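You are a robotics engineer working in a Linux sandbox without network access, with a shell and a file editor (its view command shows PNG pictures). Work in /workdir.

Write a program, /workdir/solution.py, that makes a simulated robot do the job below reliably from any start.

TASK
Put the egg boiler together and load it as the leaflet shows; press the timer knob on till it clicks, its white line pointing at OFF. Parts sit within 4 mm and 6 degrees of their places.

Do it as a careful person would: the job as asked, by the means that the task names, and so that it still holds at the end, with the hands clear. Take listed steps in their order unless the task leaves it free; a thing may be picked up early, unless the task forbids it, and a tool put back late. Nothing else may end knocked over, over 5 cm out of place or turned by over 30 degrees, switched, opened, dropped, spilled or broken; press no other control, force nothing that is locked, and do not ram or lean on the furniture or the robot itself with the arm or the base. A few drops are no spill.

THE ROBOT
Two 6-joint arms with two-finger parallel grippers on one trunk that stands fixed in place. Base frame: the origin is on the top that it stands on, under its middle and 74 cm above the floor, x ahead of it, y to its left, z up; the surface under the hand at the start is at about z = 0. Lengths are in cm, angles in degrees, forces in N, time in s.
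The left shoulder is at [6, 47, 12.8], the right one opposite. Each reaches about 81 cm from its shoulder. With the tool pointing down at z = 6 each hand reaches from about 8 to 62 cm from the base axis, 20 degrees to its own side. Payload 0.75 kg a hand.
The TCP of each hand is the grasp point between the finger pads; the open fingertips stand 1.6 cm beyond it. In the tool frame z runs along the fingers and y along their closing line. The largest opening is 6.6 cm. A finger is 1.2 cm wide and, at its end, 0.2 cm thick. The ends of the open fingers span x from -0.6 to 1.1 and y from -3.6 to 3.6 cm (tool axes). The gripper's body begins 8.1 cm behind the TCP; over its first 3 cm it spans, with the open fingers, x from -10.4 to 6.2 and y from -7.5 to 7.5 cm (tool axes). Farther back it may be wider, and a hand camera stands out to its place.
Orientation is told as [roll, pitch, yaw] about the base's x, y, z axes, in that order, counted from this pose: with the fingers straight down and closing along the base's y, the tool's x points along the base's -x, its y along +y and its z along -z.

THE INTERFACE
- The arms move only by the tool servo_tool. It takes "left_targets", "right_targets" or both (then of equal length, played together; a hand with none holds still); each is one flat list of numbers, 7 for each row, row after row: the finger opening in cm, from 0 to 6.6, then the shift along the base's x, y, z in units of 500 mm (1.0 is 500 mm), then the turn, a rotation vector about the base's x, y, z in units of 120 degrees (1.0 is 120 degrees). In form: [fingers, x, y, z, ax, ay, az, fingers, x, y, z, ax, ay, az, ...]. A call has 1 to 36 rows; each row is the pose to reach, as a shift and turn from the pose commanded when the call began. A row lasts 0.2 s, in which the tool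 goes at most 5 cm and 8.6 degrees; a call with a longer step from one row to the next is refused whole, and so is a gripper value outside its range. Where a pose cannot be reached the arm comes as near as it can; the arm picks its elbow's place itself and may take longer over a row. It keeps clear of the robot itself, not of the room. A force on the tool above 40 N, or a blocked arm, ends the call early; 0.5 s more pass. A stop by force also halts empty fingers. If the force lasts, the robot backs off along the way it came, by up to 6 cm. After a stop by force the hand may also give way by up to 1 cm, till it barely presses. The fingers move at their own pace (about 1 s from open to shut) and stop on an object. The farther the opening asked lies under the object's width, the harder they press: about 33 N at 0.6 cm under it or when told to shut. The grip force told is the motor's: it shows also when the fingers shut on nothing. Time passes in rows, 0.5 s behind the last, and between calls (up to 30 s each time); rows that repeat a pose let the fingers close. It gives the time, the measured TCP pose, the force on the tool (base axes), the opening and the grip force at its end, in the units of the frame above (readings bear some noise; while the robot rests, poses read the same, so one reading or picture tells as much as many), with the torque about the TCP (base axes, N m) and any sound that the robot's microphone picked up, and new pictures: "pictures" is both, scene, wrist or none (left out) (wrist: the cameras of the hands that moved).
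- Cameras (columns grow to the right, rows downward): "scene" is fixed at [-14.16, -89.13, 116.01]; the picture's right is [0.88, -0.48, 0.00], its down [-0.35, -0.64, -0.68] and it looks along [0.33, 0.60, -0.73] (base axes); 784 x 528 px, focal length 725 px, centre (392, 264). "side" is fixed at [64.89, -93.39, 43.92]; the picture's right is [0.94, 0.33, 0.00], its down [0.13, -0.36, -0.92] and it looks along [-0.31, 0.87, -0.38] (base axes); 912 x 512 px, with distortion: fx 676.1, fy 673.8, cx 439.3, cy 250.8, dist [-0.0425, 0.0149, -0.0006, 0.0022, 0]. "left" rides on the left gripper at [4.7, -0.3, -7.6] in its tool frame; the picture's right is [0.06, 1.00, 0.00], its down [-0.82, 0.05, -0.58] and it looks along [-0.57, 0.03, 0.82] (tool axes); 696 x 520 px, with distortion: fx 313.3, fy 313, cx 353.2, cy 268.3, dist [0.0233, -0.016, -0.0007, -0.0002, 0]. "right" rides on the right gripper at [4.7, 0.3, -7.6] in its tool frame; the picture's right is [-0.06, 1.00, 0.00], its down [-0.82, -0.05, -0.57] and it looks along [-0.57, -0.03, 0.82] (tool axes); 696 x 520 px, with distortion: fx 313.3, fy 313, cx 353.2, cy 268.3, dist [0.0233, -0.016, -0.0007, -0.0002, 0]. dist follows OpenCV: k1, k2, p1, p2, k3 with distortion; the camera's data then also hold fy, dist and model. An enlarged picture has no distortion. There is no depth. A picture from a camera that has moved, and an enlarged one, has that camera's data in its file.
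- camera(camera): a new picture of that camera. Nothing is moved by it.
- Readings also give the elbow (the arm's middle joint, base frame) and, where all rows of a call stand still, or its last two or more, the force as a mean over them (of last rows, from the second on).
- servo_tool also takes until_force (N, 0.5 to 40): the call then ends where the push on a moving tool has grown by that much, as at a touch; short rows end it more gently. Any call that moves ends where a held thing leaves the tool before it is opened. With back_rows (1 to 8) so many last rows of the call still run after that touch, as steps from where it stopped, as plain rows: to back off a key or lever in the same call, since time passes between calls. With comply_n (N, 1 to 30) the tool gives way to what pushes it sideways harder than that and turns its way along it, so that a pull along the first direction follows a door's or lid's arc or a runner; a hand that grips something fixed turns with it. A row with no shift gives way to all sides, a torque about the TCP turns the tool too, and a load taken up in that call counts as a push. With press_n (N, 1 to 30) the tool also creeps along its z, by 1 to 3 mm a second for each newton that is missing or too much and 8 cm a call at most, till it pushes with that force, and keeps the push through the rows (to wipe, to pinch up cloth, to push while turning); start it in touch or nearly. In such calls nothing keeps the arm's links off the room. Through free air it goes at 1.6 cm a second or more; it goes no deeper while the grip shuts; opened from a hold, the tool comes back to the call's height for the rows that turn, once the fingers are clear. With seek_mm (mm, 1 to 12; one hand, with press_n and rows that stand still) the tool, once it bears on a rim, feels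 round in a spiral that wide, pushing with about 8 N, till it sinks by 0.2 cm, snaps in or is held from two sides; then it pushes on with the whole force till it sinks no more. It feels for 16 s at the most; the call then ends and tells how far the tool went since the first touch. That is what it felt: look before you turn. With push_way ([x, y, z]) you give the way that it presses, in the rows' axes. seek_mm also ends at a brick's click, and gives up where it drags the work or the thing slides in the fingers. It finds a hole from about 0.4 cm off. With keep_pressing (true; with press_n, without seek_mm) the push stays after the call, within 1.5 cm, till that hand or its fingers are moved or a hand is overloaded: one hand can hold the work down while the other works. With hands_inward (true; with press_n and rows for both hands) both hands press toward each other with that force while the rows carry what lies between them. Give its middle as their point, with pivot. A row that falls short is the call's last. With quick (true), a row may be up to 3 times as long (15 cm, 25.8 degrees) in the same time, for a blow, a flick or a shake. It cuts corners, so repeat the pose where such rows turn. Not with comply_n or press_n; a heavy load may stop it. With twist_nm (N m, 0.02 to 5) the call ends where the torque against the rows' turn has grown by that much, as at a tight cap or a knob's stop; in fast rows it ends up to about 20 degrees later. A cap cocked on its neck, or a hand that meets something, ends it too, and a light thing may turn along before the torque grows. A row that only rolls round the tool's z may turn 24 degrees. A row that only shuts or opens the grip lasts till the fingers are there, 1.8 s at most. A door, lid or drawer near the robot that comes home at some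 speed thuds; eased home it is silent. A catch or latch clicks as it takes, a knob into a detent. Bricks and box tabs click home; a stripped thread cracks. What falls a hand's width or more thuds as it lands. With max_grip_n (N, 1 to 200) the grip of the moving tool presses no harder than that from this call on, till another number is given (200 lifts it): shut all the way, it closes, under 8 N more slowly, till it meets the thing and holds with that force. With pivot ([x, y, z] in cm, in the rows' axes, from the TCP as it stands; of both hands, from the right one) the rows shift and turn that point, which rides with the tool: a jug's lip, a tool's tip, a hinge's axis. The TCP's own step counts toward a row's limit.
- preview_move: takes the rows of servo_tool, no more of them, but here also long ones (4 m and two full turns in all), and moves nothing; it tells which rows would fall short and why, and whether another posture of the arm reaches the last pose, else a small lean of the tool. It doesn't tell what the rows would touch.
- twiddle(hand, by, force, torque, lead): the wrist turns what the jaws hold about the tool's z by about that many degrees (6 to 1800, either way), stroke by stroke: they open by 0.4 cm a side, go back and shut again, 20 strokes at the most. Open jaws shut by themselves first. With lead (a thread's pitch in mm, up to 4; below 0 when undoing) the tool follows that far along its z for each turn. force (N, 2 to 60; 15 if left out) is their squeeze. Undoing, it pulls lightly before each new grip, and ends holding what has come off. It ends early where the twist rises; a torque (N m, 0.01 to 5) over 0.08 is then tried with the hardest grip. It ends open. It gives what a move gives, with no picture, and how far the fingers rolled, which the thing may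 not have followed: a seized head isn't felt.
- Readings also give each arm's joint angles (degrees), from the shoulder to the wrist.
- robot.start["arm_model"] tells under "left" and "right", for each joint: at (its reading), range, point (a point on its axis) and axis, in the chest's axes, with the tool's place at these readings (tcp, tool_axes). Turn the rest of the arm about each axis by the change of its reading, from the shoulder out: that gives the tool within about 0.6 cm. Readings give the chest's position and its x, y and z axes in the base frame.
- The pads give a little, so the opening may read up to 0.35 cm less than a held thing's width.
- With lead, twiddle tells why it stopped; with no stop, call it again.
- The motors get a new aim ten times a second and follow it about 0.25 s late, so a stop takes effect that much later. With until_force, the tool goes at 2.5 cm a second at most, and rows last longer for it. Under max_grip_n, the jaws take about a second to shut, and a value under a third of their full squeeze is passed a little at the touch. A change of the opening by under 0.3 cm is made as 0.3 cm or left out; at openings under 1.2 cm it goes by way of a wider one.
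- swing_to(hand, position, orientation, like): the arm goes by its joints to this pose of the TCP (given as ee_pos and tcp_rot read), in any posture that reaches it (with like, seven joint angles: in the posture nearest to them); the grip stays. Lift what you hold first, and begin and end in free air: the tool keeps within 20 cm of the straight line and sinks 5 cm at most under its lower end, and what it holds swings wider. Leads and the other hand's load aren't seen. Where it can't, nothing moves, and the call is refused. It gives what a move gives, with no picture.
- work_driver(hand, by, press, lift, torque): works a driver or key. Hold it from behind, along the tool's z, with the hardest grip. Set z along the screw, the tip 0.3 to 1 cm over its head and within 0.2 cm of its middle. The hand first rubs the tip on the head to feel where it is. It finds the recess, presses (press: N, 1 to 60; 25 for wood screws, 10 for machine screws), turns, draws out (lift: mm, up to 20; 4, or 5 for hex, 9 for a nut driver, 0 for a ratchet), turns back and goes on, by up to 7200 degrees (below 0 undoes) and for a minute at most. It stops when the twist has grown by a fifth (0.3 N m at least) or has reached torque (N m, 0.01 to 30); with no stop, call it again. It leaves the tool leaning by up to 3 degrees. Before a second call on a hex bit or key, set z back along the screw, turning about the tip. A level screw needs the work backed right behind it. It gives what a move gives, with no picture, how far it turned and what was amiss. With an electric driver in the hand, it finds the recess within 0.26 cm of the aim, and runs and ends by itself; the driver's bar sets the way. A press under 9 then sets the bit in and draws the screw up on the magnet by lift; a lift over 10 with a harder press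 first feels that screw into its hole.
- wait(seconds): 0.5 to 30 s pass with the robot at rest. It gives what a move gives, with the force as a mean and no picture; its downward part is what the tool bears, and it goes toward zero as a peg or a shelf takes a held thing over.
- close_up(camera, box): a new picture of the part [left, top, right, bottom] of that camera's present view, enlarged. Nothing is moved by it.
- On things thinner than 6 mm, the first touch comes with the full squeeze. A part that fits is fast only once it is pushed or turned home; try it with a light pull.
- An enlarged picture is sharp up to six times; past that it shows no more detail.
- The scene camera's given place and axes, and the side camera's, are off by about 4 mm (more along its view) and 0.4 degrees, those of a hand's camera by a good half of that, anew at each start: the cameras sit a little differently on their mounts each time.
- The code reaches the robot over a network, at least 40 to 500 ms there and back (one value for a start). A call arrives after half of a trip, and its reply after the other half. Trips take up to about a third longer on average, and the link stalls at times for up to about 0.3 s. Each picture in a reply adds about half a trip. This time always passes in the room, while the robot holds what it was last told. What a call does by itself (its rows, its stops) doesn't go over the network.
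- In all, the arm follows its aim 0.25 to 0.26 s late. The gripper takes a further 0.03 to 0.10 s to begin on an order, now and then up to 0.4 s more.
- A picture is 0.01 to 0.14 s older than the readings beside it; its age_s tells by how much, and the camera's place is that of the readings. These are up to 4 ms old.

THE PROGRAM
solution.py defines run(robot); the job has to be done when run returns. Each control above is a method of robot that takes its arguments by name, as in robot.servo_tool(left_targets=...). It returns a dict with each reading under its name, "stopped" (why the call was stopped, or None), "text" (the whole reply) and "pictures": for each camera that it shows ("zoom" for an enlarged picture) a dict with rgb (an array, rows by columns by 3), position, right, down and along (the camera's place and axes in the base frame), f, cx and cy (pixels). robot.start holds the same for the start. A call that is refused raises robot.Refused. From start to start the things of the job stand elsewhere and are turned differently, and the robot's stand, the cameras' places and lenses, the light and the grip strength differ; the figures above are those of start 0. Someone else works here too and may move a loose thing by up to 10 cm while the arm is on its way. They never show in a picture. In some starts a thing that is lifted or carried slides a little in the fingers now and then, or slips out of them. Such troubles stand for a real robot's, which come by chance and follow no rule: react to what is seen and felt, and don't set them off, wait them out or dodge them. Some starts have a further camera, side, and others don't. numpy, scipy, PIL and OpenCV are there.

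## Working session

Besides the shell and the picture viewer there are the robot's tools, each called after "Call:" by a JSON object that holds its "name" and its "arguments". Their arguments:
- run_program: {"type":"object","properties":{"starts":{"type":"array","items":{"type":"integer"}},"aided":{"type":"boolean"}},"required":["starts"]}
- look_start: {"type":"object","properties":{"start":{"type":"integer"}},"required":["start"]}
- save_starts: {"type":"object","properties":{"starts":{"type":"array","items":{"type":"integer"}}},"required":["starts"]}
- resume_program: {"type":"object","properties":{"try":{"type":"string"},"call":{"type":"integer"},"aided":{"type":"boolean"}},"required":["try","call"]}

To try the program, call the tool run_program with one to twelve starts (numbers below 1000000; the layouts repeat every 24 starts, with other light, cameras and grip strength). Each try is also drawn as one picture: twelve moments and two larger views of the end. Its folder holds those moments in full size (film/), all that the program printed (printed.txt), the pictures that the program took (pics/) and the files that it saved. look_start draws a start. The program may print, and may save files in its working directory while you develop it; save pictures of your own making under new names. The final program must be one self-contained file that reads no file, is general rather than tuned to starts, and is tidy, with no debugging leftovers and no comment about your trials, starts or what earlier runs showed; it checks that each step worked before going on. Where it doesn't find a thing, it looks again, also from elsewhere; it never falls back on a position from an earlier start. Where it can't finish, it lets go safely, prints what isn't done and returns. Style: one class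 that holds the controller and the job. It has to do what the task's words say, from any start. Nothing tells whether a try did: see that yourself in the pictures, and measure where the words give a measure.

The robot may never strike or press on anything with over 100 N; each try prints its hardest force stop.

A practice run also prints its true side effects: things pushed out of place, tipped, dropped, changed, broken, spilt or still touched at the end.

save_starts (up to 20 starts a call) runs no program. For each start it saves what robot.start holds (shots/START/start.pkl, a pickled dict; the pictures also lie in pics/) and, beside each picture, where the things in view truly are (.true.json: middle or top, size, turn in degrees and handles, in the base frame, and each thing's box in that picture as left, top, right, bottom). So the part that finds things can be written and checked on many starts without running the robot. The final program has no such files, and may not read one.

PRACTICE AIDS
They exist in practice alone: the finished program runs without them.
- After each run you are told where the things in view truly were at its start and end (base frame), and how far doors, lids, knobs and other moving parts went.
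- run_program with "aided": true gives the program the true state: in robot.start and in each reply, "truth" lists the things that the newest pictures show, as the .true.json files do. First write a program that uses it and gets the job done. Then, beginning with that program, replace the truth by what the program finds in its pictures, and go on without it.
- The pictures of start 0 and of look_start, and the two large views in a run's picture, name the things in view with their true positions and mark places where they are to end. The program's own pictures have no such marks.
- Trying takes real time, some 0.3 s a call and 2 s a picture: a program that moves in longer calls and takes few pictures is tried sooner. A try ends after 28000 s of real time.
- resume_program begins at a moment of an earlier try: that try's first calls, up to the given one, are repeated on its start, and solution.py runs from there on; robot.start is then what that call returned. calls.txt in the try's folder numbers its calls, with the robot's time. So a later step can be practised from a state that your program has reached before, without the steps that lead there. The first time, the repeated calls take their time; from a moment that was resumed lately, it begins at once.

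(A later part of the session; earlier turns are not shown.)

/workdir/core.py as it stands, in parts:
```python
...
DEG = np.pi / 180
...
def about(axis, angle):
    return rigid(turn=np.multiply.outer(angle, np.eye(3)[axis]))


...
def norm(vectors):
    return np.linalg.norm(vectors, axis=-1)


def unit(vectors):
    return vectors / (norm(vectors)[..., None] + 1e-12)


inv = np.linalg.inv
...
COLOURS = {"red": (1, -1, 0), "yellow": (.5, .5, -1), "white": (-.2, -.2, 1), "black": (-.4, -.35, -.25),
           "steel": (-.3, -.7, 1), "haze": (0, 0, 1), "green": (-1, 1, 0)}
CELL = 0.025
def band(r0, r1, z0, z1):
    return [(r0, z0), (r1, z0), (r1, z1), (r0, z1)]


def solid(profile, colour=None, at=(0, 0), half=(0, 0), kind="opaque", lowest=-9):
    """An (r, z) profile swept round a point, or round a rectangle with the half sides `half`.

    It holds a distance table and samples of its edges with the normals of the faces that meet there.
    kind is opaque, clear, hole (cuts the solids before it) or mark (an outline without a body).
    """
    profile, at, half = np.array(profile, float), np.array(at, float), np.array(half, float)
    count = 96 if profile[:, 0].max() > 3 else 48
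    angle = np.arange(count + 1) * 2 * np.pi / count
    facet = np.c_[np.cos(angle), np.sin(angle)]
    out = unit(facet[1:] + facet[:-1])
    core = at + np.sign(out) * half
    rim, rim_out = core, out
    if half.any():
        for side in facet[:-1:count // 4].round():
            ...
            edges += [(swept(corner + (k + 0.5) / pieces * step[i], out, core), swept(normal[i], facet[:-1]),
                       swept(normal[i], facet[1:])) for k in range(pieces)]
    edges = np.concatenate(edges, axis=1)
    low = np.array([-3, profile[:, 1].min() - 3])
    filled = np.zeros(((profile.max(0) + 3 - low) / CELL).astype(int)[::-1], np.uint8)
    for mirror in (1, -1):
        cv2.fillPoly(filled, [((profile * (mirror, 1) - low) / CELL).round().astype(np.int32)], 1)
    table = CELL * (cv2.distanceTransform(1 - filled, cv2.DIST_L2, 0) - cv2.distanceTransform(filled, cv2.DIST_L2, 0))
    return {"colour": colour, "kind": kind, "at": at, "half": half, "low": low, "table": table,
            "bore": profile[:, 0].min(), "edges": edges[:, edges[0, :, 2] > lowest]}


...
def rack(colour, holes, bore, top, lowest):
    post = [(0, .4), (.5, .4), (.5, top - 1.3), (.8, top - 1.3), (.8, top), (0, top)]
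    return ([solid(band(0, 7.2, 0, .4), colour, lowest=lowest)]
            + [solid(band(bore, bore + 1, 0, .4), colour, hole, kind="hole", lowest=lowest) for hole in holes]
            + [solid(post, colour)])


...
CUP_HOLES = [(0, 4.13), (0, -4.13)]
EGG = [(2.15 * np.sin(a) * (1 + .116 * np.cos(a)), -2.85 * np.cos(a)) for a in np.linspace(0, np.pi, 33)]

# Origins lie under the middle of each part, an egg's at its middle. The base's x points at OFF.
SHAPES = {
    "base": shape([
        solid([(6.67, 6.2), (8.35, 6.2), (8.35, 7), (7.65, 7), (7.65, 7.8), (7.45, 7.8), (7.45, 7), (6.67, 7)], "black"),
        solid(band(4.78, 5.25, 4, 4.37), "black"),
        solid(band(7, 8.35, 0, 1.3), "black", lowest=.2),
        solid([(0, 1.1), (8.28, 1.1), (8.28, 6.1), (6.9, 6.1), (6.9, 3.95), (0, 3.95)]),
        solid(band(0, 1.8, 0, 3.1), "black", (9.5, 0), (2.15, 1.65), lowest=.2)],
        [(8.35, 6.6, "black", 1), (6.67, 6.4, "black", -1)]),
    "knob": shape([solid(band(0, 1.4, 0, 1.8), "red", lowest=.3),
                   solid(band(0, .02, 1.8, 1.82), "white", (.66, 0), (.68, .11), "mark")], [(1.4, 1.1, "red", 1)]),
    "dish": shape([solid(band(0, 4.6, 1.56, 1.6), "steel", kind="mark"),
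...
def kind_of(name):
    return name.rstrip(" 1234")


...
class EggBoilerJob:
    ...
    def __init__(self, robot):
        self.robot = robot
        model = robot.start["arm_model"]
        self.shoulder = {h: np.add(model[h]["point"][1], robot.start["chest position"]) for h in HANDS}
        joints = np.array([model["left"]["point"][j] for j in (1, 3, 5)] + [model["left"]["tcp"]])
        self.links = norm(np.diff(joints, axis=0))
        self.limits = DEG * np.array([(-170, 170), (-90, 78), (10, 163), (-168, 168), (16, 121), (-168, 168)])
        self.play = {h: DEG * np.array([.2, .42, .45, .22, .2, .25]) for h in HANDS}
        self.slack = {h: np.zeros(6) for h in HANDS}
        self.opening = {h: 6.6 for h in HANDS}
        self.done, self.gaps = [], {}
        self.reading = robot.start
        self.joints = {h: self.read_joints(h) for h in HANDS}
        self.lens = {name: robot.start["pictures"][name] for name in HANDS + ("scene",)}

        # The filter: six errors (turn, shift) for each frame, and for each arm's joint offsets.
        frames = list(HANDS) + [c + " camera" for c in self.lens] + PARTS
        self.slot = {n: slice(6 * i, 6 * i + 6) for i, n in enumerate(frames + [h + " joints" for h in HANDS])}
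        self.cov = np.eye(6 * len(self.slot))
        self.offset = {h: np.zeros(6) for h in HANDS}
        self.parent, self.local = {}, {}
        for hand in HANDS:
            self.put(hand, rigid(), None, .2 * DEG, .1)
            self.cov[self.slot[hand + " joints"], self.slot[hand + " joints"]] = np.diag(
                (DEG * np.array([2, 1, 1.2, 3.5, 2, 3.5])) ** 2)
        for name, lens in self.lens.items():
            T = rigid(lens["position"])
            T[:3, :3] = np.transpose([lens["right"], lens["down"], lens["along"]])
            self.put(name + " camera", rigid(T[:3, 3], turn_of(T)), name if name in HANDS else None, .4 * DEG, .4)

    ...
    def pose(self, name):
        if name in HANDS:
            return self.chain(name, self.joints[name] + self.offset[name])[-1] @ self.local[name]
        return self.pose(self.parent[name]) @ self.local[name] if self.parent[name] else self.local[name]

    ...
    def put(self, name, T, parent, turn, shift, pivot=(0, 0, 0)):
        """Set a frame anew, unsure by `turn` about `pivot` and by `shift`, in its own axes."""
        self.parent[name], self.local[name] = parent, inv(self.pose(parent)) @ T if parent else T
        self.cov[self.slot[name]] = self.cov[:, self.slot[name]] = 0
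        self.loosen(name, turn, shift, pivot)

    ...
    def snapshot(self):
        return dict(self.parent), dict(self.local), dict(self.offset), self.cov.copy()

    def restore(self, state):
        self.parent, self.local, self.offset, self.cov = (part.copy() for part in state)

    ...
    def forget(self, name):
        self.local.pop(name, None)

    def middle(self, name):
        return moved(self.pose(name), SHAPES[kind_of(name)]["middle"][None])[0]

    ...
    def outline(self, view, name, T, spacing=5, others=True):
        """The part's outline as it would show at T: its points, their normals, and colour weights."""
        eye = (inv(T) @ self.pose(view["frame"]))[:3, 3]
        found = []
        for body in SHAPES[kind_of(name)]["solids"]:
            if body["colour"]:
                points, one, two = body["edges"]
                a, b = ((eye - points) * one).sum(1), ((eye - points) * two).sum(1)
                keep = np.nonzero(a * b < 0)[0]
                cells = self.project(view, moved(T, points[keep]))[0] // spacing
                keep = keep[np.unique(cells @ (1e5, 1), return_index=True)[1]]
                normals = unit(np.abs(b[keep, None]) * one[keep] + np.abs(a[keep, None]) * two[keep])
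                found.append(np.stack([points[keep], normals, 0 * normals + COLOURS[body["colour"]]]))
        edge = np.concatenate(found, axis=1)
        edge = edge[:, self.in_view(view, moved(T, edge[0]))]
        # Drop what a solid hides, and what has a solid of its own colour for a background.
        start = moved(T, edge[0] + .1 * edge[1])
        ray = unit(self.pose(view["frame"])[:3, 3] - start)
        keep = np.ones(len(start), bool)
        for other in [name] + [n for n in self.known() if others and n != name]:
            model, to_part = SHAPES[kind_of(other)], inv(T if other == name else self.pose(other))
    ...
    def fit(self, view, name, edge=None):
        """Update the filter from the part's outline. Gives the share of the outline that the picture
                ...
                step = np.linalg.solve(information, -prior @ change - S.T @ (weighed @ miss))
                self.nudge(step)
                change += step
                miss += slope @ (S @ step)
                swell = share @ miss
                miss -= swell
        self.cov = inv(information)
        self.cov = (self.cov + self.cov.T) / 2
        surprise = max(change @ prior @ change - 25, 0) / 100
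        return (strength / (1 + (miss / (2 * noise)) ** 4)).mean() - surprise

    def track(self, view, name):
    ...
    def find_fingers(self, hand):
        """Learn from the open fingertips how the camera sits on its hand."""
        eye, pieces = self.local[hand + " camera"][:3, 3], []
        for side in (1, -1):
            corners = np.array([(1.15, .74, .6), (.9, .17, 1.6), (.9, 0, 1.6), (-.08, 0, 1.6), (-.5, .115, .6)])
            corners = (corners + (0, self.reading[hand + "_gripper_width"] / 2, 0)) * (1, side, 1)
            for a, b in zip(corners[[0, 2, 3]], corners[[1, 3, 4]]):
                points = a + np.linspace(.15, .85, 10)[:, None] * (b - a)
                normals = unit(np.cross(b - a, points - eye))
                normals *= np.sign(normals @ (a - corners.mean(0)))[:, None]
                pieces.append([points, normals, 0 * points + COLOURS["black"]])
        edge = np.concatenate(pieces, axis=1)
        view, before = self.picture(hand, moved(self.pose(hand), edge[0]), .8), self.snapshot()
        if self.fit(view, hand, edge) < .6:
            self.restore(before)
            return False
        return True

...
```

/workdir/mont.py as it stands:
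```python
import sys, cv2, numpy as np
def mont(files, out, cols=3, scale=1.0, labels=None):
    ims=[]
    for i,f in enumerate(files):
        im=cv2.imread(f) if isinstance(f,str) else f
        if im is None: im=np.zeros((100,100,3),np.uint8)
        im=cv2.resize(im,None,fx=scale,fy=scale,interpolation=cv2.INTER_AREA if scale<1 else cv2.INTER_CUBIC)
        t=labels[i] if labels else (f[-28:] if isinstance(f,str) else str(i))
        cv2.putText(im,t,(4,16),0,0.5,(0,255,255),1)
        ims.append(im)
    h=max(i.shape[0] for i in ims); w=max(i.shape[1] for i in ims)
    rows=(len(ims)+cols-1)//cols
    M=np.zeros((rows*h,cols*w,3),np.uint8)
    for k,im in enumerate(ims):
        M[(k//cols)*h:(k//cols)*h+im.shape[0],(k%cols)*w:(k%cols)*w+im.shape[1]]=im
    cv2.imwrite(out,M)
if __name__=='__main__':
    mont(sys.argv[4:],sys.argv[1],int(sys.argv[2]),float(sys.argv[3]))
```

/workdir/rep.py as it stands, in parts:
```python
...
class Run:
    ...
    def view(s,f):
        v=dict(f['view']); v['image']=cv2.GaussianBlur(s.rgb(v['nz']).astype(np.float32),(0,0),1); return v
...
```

View /workdir/view/a.png

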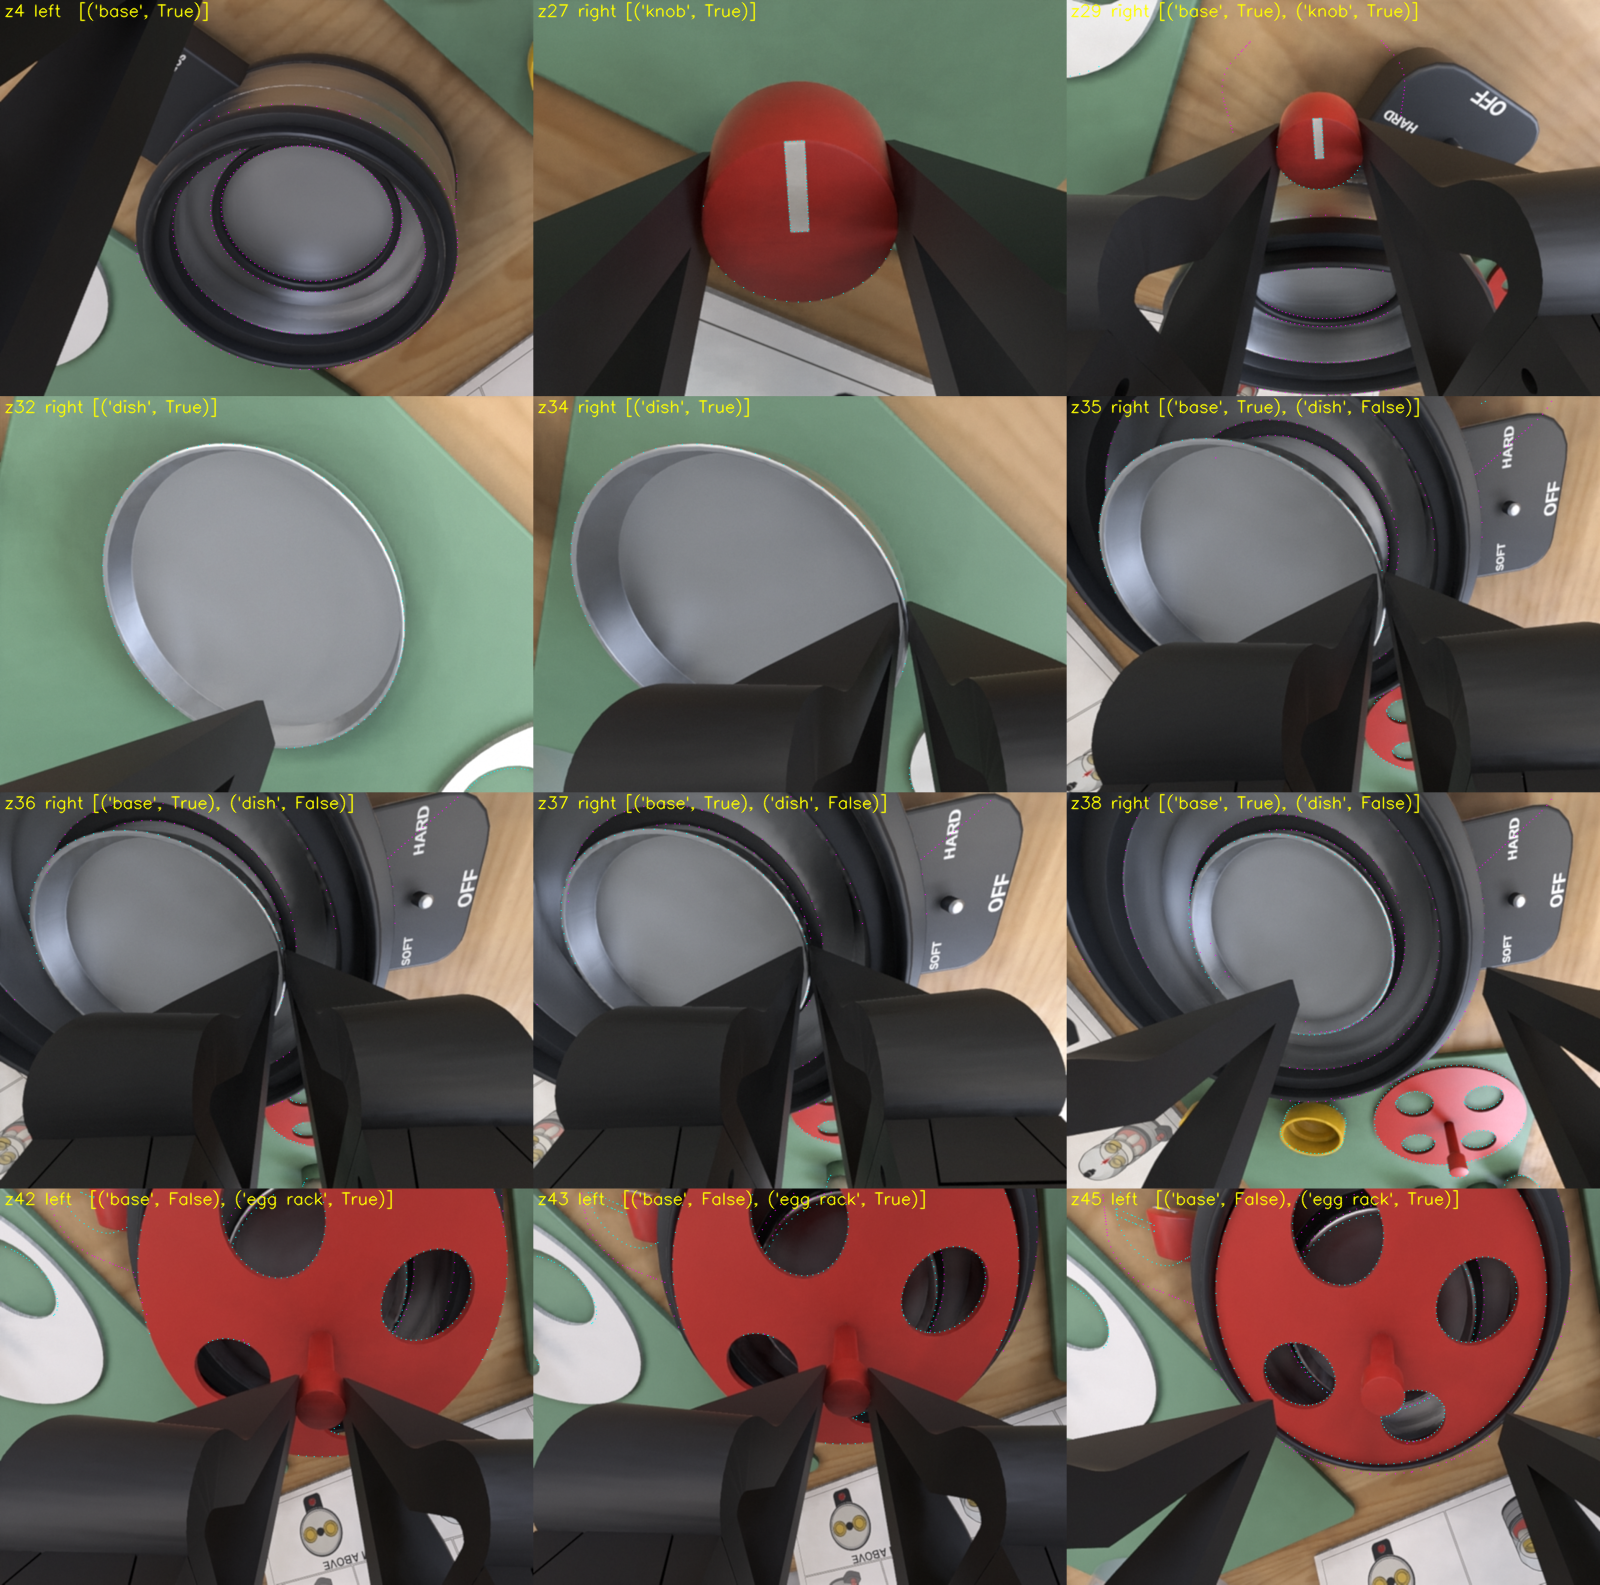

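```bash
cd /workdir; echo $PYTHONPATH; cat > a.py <<'E'
from rep import *
R=Run(10); j=R.job
P0=None; cmd=np.zeros(3); ct=np.zeros(3)
for k,kw,d in R.calls[1:]:
    p=np.array(d['right_ee_pos']); r=Rotation.from_euler('xyz',d['right_tcp_rot'],degrees=True)
    if P0 is None: P0=p; r0=r; continue
    row=np.array(kw['right_targets'][-7:]); cmd+=row[1:4]*50; ct+=row[4:]*120
    print(cmd,p-P0,'|',ct,np.degrees((r*r0.inv()).as_rotvec()),d['right_joint angles'],d['right_force'])
E
python3 a.py | cut -c1-190
```

```text
[0. 0. 0.] [-0.01  0.01 -0.01] | [0. 0. 0.] [0. 0. 0.] [58.3, 41.6, 0.0, 40.5, 3.6, 94.5, -25.2] [-2.7, -5.7, -0.5]
[0. 0. 0.] [-0.02  0.01 -0.03] | [0. 0. 0.] [0. 0. 0.] [58.3, 41.7, 0.0, 40.5, 3.6, 94.5, -25.2] [-3.1, -4.8, 0.6]
[0. 0. 0.] [-0.03  0.02 -0.04] | [0. 0. 0.] [-0.1   0.01  0.  ] [58.3, 41.7, 0.0, 40.6, 3.6, 94.5, -25.2] [-3.1, -6.0, 0.1]
[-0.03 -0.04 -0.  ] [-0.03  0.   -0.24] | [-0.13  0.08  0.01] [-0.2   0.02  0.1 ] [58.3, 41.7, 0.0, 40.9, 3.6, 94.2, -25.2] [3.8, 7.2, 3.8]
[-0.05 -0.09 -0.01] [-0.04  0.   -0.26] | [-0.26  0.16  0.02] [-0.2   0.02  0.1 ] [58.3, 41.7, 0.0, 41.0, 3.6, 94.2, -25.2] [4.4, 4.9, 3.2]
[-0.08 -0.13 -0.01] [-0.17 -0.03 -0.45] | [-0.38  0.23  0.03] [-0.35  0.44  0.23] [58.3, 41.7, 0.0, 41.3, 3.8, 94.2, -25.3] [5.8, 8.0, 4.3]
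[-0.11 -0.18 -0.01] [-0.18 -0.04 -0.49] | [-0.51  0.31  0.04] [-0.45  0.45  0.23] [58.3, 41.7, 0.0, 41.4, 3.8, 94.2, -25.3] [6.2, 8.9, 4.2]
[-0.14 -0.22 -0.01] [-0.3  -0.24 -0.34] | [-0.64  0.39  0.05] [-0.93  0.7   0.34] [58.3, 41.7, 0.0, 41.1, 3.8, 95.1, -25.3] [-1.0, -4.0, 0.4]
[-0.16 -0.27 -0.02] [-0.25 -0.17 -0.34] | [-0.77  0.47  0.06] [-0.74  0.58  0.34] [58.4, 41.7, 0.0, 41.1, 3.8, 94.9, -25.3] [5.0, 6.8, 4.4]
[-0.16 -0.27 -0.02] [-0.26 -0.17 -0.36] | [-0.77  0.47  0.06] [-0.74  0.58  0.34] [58.4, 41.7, 0.0, 41.1, 3.8, 94.9, -25.3] [4.1, 6.6, 2.6]
[-0.16 -0.27 -0.02] [-0.27 -0.18 -0.37] | [-0.77  0.47  0.06] [-0.84  0.59  0.34] [58.4, 41.7, 0.0, 41.1, 3.8, 94.9, -25.3] [4.1, 6.5, 4.0]
[-0.14 -0.22 -0.01] [-0.29 -0.2  -0.38] | [-0.64  0.39  0.05] [-0.93  0.7   0.34] [58.4, 41.7, 0.0, 41.1, 3.8, 95.0, -25.4] [-3.0, -7.0, -1.1]
[-0.11 -0.18 -0.01] [-0.31 -0.26 -0.37] | [-0.51  0.31  0.04] [-1.03  0.71  0.34] [58.4, 41.7, 0.0, 41.1, 3.8, 95.1, -25.4] [-9.7, -16.5, -5.5]
[-0.08 -0.13 -0.01] [-0.28 -0.19 -0.28] | [-0.38  0.23  0.03] [-0.93  0.7   0.34] [58.4, 41.8, 0.0, 40.8, 3.8, 95.3, -25.4] [-10.0, -17.4, -5.6]
[-0.05 -0.09 -0.01] [-0.2   0.   -0.46] | [-0.26  0.16  0.02] [-0.37  0.34  0.32] [58.4, 41.8, 0.0, 41.2, 3.8, 94.2, -25.4] [0.2, -0.3, -0.9]
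[-0.03 -0.04 -0.  ] [-0.2   0.   -0.47] | [-0.13  0.08  0.01] [-0.37  0.34  0.32] [58.4, 41.8, 0.0, 41.2, 3.8, 94.2, -25.4] [0.1, 0.5, -0.2]
[-0.  0.  0.] [-0.23 -0.05 -0.28] | [0. 0. 0.] [-0.55  0.46  0.33] [58.4, 41.8, 0.0, 40.8, 3.8, 94.8, -25.4] [-10.8, -16.7, -5.9]
[0.03 0.04 0.  ] [-0.12  0.17 -0.47] | [ 0.13 -0.08 -0.01] [0.02 0.2  0.32] [58.4, 41.8, 0.0, 41.2, 3.9, 93.8, -25.4] [0.8, 0.9, 0.5]
[0.05 0.09 0.01] [-0.13  0.16 -0.47] | [ 0.26 -0.16 -0.02] [0.02 0.2  0.32] [58.4, 41.8, 0.0, 41.2, 3.9, 93.8, -25.4] [-1.8, -3.2, -0.6]
[0.08 0.13 0.01] [-0.06  0.18 -0.47] | [ 0.38 -0.23 -0.03] [ 0.1  -0.01  0.3 ] [58.4, 41.8, 0.0, 41.2, 3.8, 93.6, -25.4] [4.0, 8.1, 3.2]
[0.11 0.18 0.01] [-0.02  0.19 -0.52] | [ 0.51 -0.31 -0.04] [ 0.09 -0.11  0.29] [58.4, 41.8, 0.0, 41.3, 3.7, 93.5, -25.4] [0.8, 0.9, 1.4]
[0.11 0.18 0.01] [-0.03  0.2  -0.52] | [ 0.51 -0.31 -0.04] [ 0.09 -0.11  0.29] [58.4, 41.8, 0.0, 41.3, 3.7, 93.5, -25.4] [0.8, 0.8, 0.6]
[ 0.09  0.14 -0.07] [-0.03  0.2  -0.52] | [ 0.38 -0.23 -0.04] [ 0.09 -0.11  0.29] [58.4, 41.8, 0.0, 41.3, 3.7, 93.5, -25.4] [3.0, 4.3, 2.5]
[ 0.07  0.11 -0.15] [-0.06  0.18 -0.9 ] | [ 0.26 -0.15 -0.04] [-0.1   0.01  0.2 ] [58.4, 41.8, 0.0, 42.0, 3.7, 93.0, -25.4] [8.8, 14.1, 5.2]
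[ 0.04  0.07 -0.23] [-0.18  0.11 -0.91] | [ 0.13 -0.07 -0.04] [-0.27  0.33  0.52] [58.4, 41.8, 0.0, 42.0, 3.8, 93.3, -25.6] [5.0, 7.3, 1.8]
[ 0.02  0.04 -0.31] [-0.13  0.15 -1.  ] | [ 0.    0.01 -0.04] [-0.18  0.22  0.52] [58.4, 41.8, 0.0, 42.2, 3.8, 93.0, -25.6] [7.5, 11.2, 4.2]
[-0.   -0.   -0.39] [-0.12  0.07 -1.02] | [-0.13  0.08 -0.04] [-0.39  0.14  0.51] [58.4, 41.8, 0.0, 42.2, 3.6, 93.1, -25.6] [7.7, 10.3, 3.6]
[-0.02 -0.04 -0.47] [-0.19  0.05 -1.26] | [-0.25  0.16 -0.04] [-0.55  0.46  0.53] [58.4, 41.8, 0.0, 42.7, 3.8, 92.9, -25.6] [8.2, 12.8, 3.6]
[-0.02 -0.04 -0.47] [-0.19  0.05 -1.27] | [-0.25  0.16 -0.04] [-0.55  0.46  0.53] [58.4, 41.8, 0.0, 42.7, 3.8, 92.9, -25.6] [7.1, 12.7, 3.6]
[-0.02 -0.04 -0.47] [-0.2   0.04 -1.27] | [-0.25  0.16 -0.04] [-0.55  0.46  0.53] [58.4, 41.7, 0.0, 42.8, 3.8, 92.9, -25.6] [6.7, 12.0, 3.1]
[-0.   -0.   -0.39] [-0.26 -0.06 -1.26] | [-0.13  0.08 -0.04] [-0.74  0.58  0.54] [58.4, 41.7, 0.0, 42.8, 3.8, 93.1, -25.6] [-6.8, -11.2, -4.7]
[ 0.02  0.04 -0.31] [-0.24 -0.03 -1.09] | [ 0.    0.01 -0.04] [-0.64  0.57  0.54] [58.4, 41.7, 0.0, 42.4, 3.8, 93.4, -25.6] [-7.7, -12.6, -5.0]
[ 0.04  0.07 -0.23] [-0.22 -0.03 -0.93] | [ 0.13 -0.07 -0.04] [-0.65  0.47  0.53] [58.4, 41.7, 0.0, 42.2, 3.8, 93.6, -25.6] [-8.5, -13.9, -5.1]
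[ 0.07  0.11 -0.15] [-0.2   0.1  -0.62] | [ 0.26 -0.15 -0.04] [-0.17  0.32  0.52] [58.4, 41.8, 0.0, 41.5, 3.8, 93.8, -25.6] [-9.6, -15.9, -5.1]
[ 0.09  0.14 -0.07] [-0.07  0.13 -0.59] | [ 0.38 -0.23 -0.04] [-0.1   0.01  0.5 ] [58.4, 41.8, 0.0, 41.5, 3.6, 93.5, -25.6] [-1.1, -4.0, -0.9]
[0.11 0.18 0.01] [-0.06  0.19 -0.32] | [ 0.51 -0.31 -0.04] [ 0.09 -0.11  0.49] [58.4, 41.8, 0.0, 40.9, 3.6, 93.9, -25.6] [-7.2, -12.8, -2.9]
[0.13 0.21 0.09] [-0.1   0.19 -0.29] | [ 0.64 -0.39 -0.04] [ 0.1  -0.01  0.5 ] [58.4, 41.8, 0.0, 40.9, 3.7, 94.0, -25.6] [-11.1, -16.1, -5.0]
[0.15 0.25 0.18] [-0.02  0.37 -0.27] | [ 0.77 -0.47 -0.04] [ 0.68 -0.27  0.48] [58.4, 41.8, 0.0, 40.9, 3.8, 93.4, -25.6] [1.6, 3.2, 2.1]
[0.17 0.28 0.26] [-0.04  0.34 -0.28] | [ 0.89 -0.55 -0.04] [ 0.58 -0.26  0.48] [58.4, 41.8, 0.0, 40.9, 3.8, 93.5, -25.6] [-3.2, -4.9, -1.9]
[0.2  0.32 0.34] [-0.08  0.29 -0.16] | [ 1.02 -0.63 -0.04] [ 0.39 -0.14  0.59] [58.4, 41.8, 0.0, 40.6, 3.8, 93.9, -25.6] [-9.3, -15.8, -4.7]
[0.2  0.32 0.34] [-0.08  0.3  -0.15] | [ 1.02 -0.63 -0.04] [ 0.49 -0.15  0.59] [58.4, 41.8, 0.0, 40.6, 3.8, 93.9, -25.6] [-8.4, -14.9, -5.5]
[0.07 0.39 0.34] [-0.08  0.3  -0.14] | [ 1.02 -0.63  0.11] [ 0.49 -0.15  0.59] [58.4, 41.8, 0.0, 40.5, 3.8, 93.9, -25.6] [-6.0, -10.4, -4.4]
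[-0.06  0.46  0.34] [ 0.01  0.47 -0.28] | [ 1.02 -0.63  0.26] [ 0.86 -0.39  0.47] [58.4, 41.8, 0.0, 40.8, 3.9, 93.1, -25.5] [6.1, 10.3, 4.2]
[-0.18  0.54  0.34] [-0.1   0.54 -0.27] | [ 1.02 -0.63  0.41] [ 0.87 -0.29  0.58] [58.6, 41.8, 0.0, 40.8, 3.9, 93.1, -25.5] [1.8, 2.6, 0.8]
[-0.31  0.61  0.34] [-0.21  0.59 -0.28] | [ 1.02 -0.63  0.56] [ 0.87 -0.29  0.78] [58.7, 41.8, 0.0, 40.8, 3.9, 93.1, -25.5] [3.5, 3.9, 2.0]
[-0.44  0.68  0.34] [-0.45  0.65 -0.3 ] | [ 1.02 -0.63  0.71] [ 0.57 -0.36  1.07] [59.0, 41.8, 0.0, 40.8, 3.7, 93.4, -25.5] [-1.0, -2.3, -0.4]
[-0.56  0.75  0.34] [-0.53  0.69 -0.28] | [ 1.02 -0.63  0.86] [ 0.57 -0.36  1.17] [59.1, 41.8, 0.0, 40.8, 3.7, 93.3, -25.5] [-1.4, -4.2, -1.1]
[-0.56  0.75  0.34] [-0.55  0.7  -0.28] | [ 1.02 -0.63  0.86] [ 0.57 -0.36  1.17] [59.1, 41.8, 0.0, 40.8, 3.7, 93.4, -25.5] [-0.7, -3.2, -1.3]
[-0.56  0.75  0.34] [-0.56  0.71 -0.27] | [ 1.02 -0.63  0.86] [ 0.57 -0.36  1.17] [59.1, 41.8, 0.0, 40.8, 3.7, 93.4, -25.5] [-0.7, -3.2, -2.0]
[-0.44  0.68  0.34] [-0.57  0.71 -0.27] | [ 1.02 -0.63  0.71] [ 0.57 -0.36  1.17] [59.1, 41.8, 0.0, 40.8, 3.7, 93.4, -25.5] [1.6, 1.8, 0.3]
[-0.31  0.61  0.34] [-0.61  0.69 -0.28] | [ 1.02 -0.63  0.56] [ 0.47 -0.35  1.17] [59.1, 41.8, 0.0, 40.8, 3.7, 93.5, -25.5] [-5.7, -9.9, -4.1]
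[-0.18  0.54  0.34] [-0.6   0.69 -0.27] | [ 1.02 -0.63  0.41] [ 0.57 -0.36  1.17] [59.1, 41.8, 0.0, 40.8, 3.7, 93.5, -25.5] [0.1, 0.0, 0.1]
[-0.06  0.46  0.34] [-0.47  0.78 -0.25] | [ 1.02 -0.63  0.26] [ 0.86 -0.49  1.06] [59.1, 41.8, 0.0, 40.8, 3.7, 93.1, -25.5] [4.4, 10.4, 3.8]
[0.07 0.39 0.34] [-0.45  0.76 -0.48] | [ 1.02 -0.63  0.11] [ 0.76 -0.48  1.07] [59.0, 41.8, 0.0, 41.2, 3.7, 92.8, -25.5] [6.8, 12.8, 4.4]
[0.2  0.32 0.34] [-0.26  0.54 -0.56] | [ 1.02 -0.63 -0.04] [ 0.58 -0.26  0.78] [58.8, 41.8, 0.0, 41.3, 3.7, 92.9, -25.5] [-4.1, -4.4, -3.6]
[0.32 0.24 0.34] [-0.23  0.53 -0.55] | [ 1.02 -0.63 -0.19] [ 0.58 -0.26  0.78] [58.7, 41.8, 0.0, 41.3, 3.8, 92.9, -25.6] [0.7, 2.2, -0.8]
[0.45 0.17 0.34] [ 0.02  0.39 -0.54] | [ 1.02 -0.63 -0.34] [ 0.68 -0.27  0.48] [58.4, 41.8, 0.0, 41.3, 3.8, 92.9, -25.6] [5.8, 9.0, 2.0]
[0.57 0.09 0.34] [ 0.16  0.33 -0.52] | [ 1.02 -0.63 -0.49] [ 0.77 -0.28  0.38] [58.2, 41.8, 0.0, 41.3, 3.8, 92.8, -25.6] [4.5, 9.8, 3.0]
[0.7  0.02 0.34] [ 0.18  0.2  -0.22] | [ 1.02 -0.63 -0.64] [ 0.47 -0.35  0.37] [58.2, 41.8, 0.0, 40.7, 3.7, 93.7, -25.6] [-10.0, -15.3, -4.9]
[0.7  0.02 0.34] [ 0.2   0.2  -0.21] | [ 1.02 -0.63 -0.64] [ 0.47 -0.35  0.37] [58.2, 41.8, 0.0, 40.7, 3.7, 93.7, -25.6] [-7.5, -10.3, -3.5]
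```

```bash
cd /workdir; cp core.py core_v2.py; python3 - <<'E'
import re
s=open('core.py').read()
def rep(a,b,n=1):
    global s
    assert s.count(a)==n,(a,s.count(a)); s=s.replace(a,b)
rep('"steel": (-.3, -.7, 1)','"steel": (-.1, -.5, 1)')
rep('kind="opaque", lowest=-9):','kind="opaque", lowest=-9, key=False):')
rep("""    kind is opaque, clear, hole (cuts the solids before it) or mark (an outline without a body).
""","""    kind is opaque, clear, hole (cuts the solids before it) or mark (an outline without a body).
    Edges under `lowest` are left out. A key solid is one that shows how its part is turned.
""")
rep('"kind": kind, "at": at','"kind": kind, "key": key, "at": at')
rep('kind="hole", lowest=lowest) for hole in holes]','kind="hole", lowest=lowest, key=True) for hole in holes]')
rep('solid(band(7, 8.35, 0, 1.3), "black", lowest=.2),\n        solid([(0, 1.1), (8.28, 1.1), (8.28, 6.1)','solid([(0, 0), (8.28, 0), (8.28, 6.1)')
rep('(9.5, 0), (2.15, 1.65), lowest=.2)]','(9.5, 0), (2.15, 1.65), lowest=.2, key=True)]')
rep('(.68, .11), "mark")], [(1.4, 1.1, "red", 1)]),','(.68, .11), "mark", key=True)],\n                  [(1.4, 1.1, "red", 1)]),')
rep('for a in np.linspace(0, np.pi, 33)]\n','''for a in np.linspace(0, np.pi, 33)]
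# Directions spread evenly over the sphere, among which an egg's axis is sought.
AXES = np.array([(np.sqrt(1 - z * z) * np.cos(2.39996 * i), np.sqrt(1 - z * z) * np.sin(2.39996 * i), z)
                 for i, z in enumerate(np.linspace(-1, 1, 2000))])
''')
rep('self.parent, self.local = {}, {}','self.parent, self.local, self.votes = {}, {}, {}')
rep('''        return dict(self.parent), dict(self.local), dict(self.offset), self.cov.copy()''','''        return tuple(part.copy() for part in (self.parent, self.local, self.offset, self.votes, self.cov))''')
rep('self.parent, self.local, self.offset, self.cov = (part','self.parent, self.local, self.offset, self.votes, self.cov = (part')
rep('''        self.local.pop(name, None)
''','''        self.local.pop(name, None)
        self.votes.pop(name, None)
''')
rep('its points, their normals, and colour weights."""','its points, their normals, colour weights and key flags."""')
rep('0 * normals + COLOURS[body["colour"]]]))','0 * normals + COLOURS[body["colour"]],\n                                       0 * normals + body["key"]]))')
rep('0 * points + COLOURS["black"]])','0 * points + COLOURS["black"], 0 * points])')
rep('''        surprise = max(change @ prior @ change - 25, 0) / 100
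        return (strength / (1 + (miss / (2 * noise)) ** 4)).mean() - surprise
''','''        borne, key = strength / (1 + (miss / (2 * noise)) ** 4), edge[3, :, 0] > 0
        if kind_of(name) == "egg":
            self.vote(view, name, target, out, weight)
        support = min(borne.mean(), borne[key].mean() + .15) if key.sum() > 8 else borne.mean()
        return support - max(change @ prior @ change - 25, 0) / 100

    def vote(self, view, name, pixels, out, weight):
        """Add up how badly each axis explains an egg's outline. One view leaves two axes open, which
        mirror each other; the sum over several views tells them apart."""
        rays = (pixels - (view["cx"] - .5, view["cy"] - .5)) / view["f"]
        normals = unit(np.c_[out, -(out * rays).sum(1)]) @ self.pose(view["frame"])[:3, :3].T
        cosines = np.linspace(-1, 1, 101)
        extent = (np.c_[np.sqrt(1 - cosines ** 2), cosines] @ np.transpose(EGG)).max(1)
        gaps = np.interp(AXES @ normals.T, cosines, extent)
        gaps -= gaps @ (np.linalg.pinv(normals * np.sqrt(weight)[:, None]) * np.sqrt(weight)).T @ normals.T
        pixel = norm(self.middle(name) - self.pose(view["frame"])[:3, 3]) / view["f"]
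        cost = np.log(1 + gaps ** 2 / (.02 ** 2 + pixel ** 2 / 4)) @ weight * 20 / (weight.sum() + 1e-9)
        self.votes[name] = self.votes.get(name, 0) + cost - cost.min()

    def heed_votes(self, view, name):
        """Turn an egg to the axis that its views favour, if that is far from the present one."""
        cost = self.votes[name] + 2 * (np.abs(AXES[:, 2] - .65) < .3) + 4 * (AXES[:, 2] < -.35)
        T, axis = self.pose(name).copy(), AXES[cost.argmin()]
        if cost[AXES @ T[:3, 2] > np.cos(15 * DEG)].min() > cost.min() + 1:
            T[:3, :3] = (about(2, np.arctan2(axis[1], axis[0])) @ about(1, np.arccos(axis[2])))[:3, :3]
            votes = self.votes[name]
            self.put(name, T, self.parent[name], (.08, .08, .01), .7)
            self.fit(view, name)
            self.votes[name] = votes
''')
open('core.py','w').write(s)
E
grep -n "def track" -A42 core.py | head -60
```

```text
545:    def track(self, view, name):
546-        """Fit a known part: True if it is there, False if not, None if the view cannot tell."""
547-        before = self.snapshot()
548-        support = self.fit(view, name)
549-        seen = None if support is None else bool(support > self.enough(name))
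550-        if not seen:
551-            self.restore(before)
552-        return seen
553-
554-    @staticmethod
555-    def enough(name):
556-        return .3 if kind_of(name) in ("ring", "lid") else .5
557-
558-    def hull(self, *names):
559-        return np.concatenate([moved(self.pose(name), SHAPES[kind_of(name)]["hull"]) for name in names])
560-
561-    def look(self, camera, *names):
562-        """Take a close picture of these parts and track them; tells of the last one."""
563-        view = self.picture(camera, self.hull(*names))
564-        return view and [self.track(view, name) for name in names][-1]
565-
566-    def discover(self, view, name):
567-        """Search a whole picture for the part, and make sure of it in a close one."""
568-        before = self.snapshot()
569-        if not self.find(view, name):
570-            return False
571-        close, spot = self.picture(view["frame"].split()[0], self.hull(name)), self.pose(name)[:2, 3]
572-        self.restore(before)
573-        return self.find(close, name, [spot])
574-
575-    def spots(self, view, name):
576-        """Places on the table at which the picture shows the part's circles, the best first."""
577-        cell = .25
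578-        ground = np.stack(np.meshgrid(np.arange(6, 68, cell), np.arange(-62, 62, cell), indexing="ij"), -1)
579-        score, circles = 0, SHAPES[kind_of(name)]["circles"]
580-        for radius, height, colour, sign in circles:
581-            points = np.dstack([ground, np.full(ground.shape[:2], height + BOARD)])
582-            feature = np.log(self.sample(view["image"], self.project(view, points)[0]) + 12) @ COLOURS[colour]
583-            slope = np.array(np.gradient(cv2.GaussianBlur(feature, (0, 0), 1.2)))
584-            free = cv2.resize(self.in_view(view, points[::4, ::4].reshape(-1, 3)).astype(float).reshape(
585-                points[::4, ::4].shape[:2]), feature.shape[::-1]) > .9
586-            slope *= free / (np.hypot(*slope) + .02)
587-            cells = int(radius / cell) + 5
```

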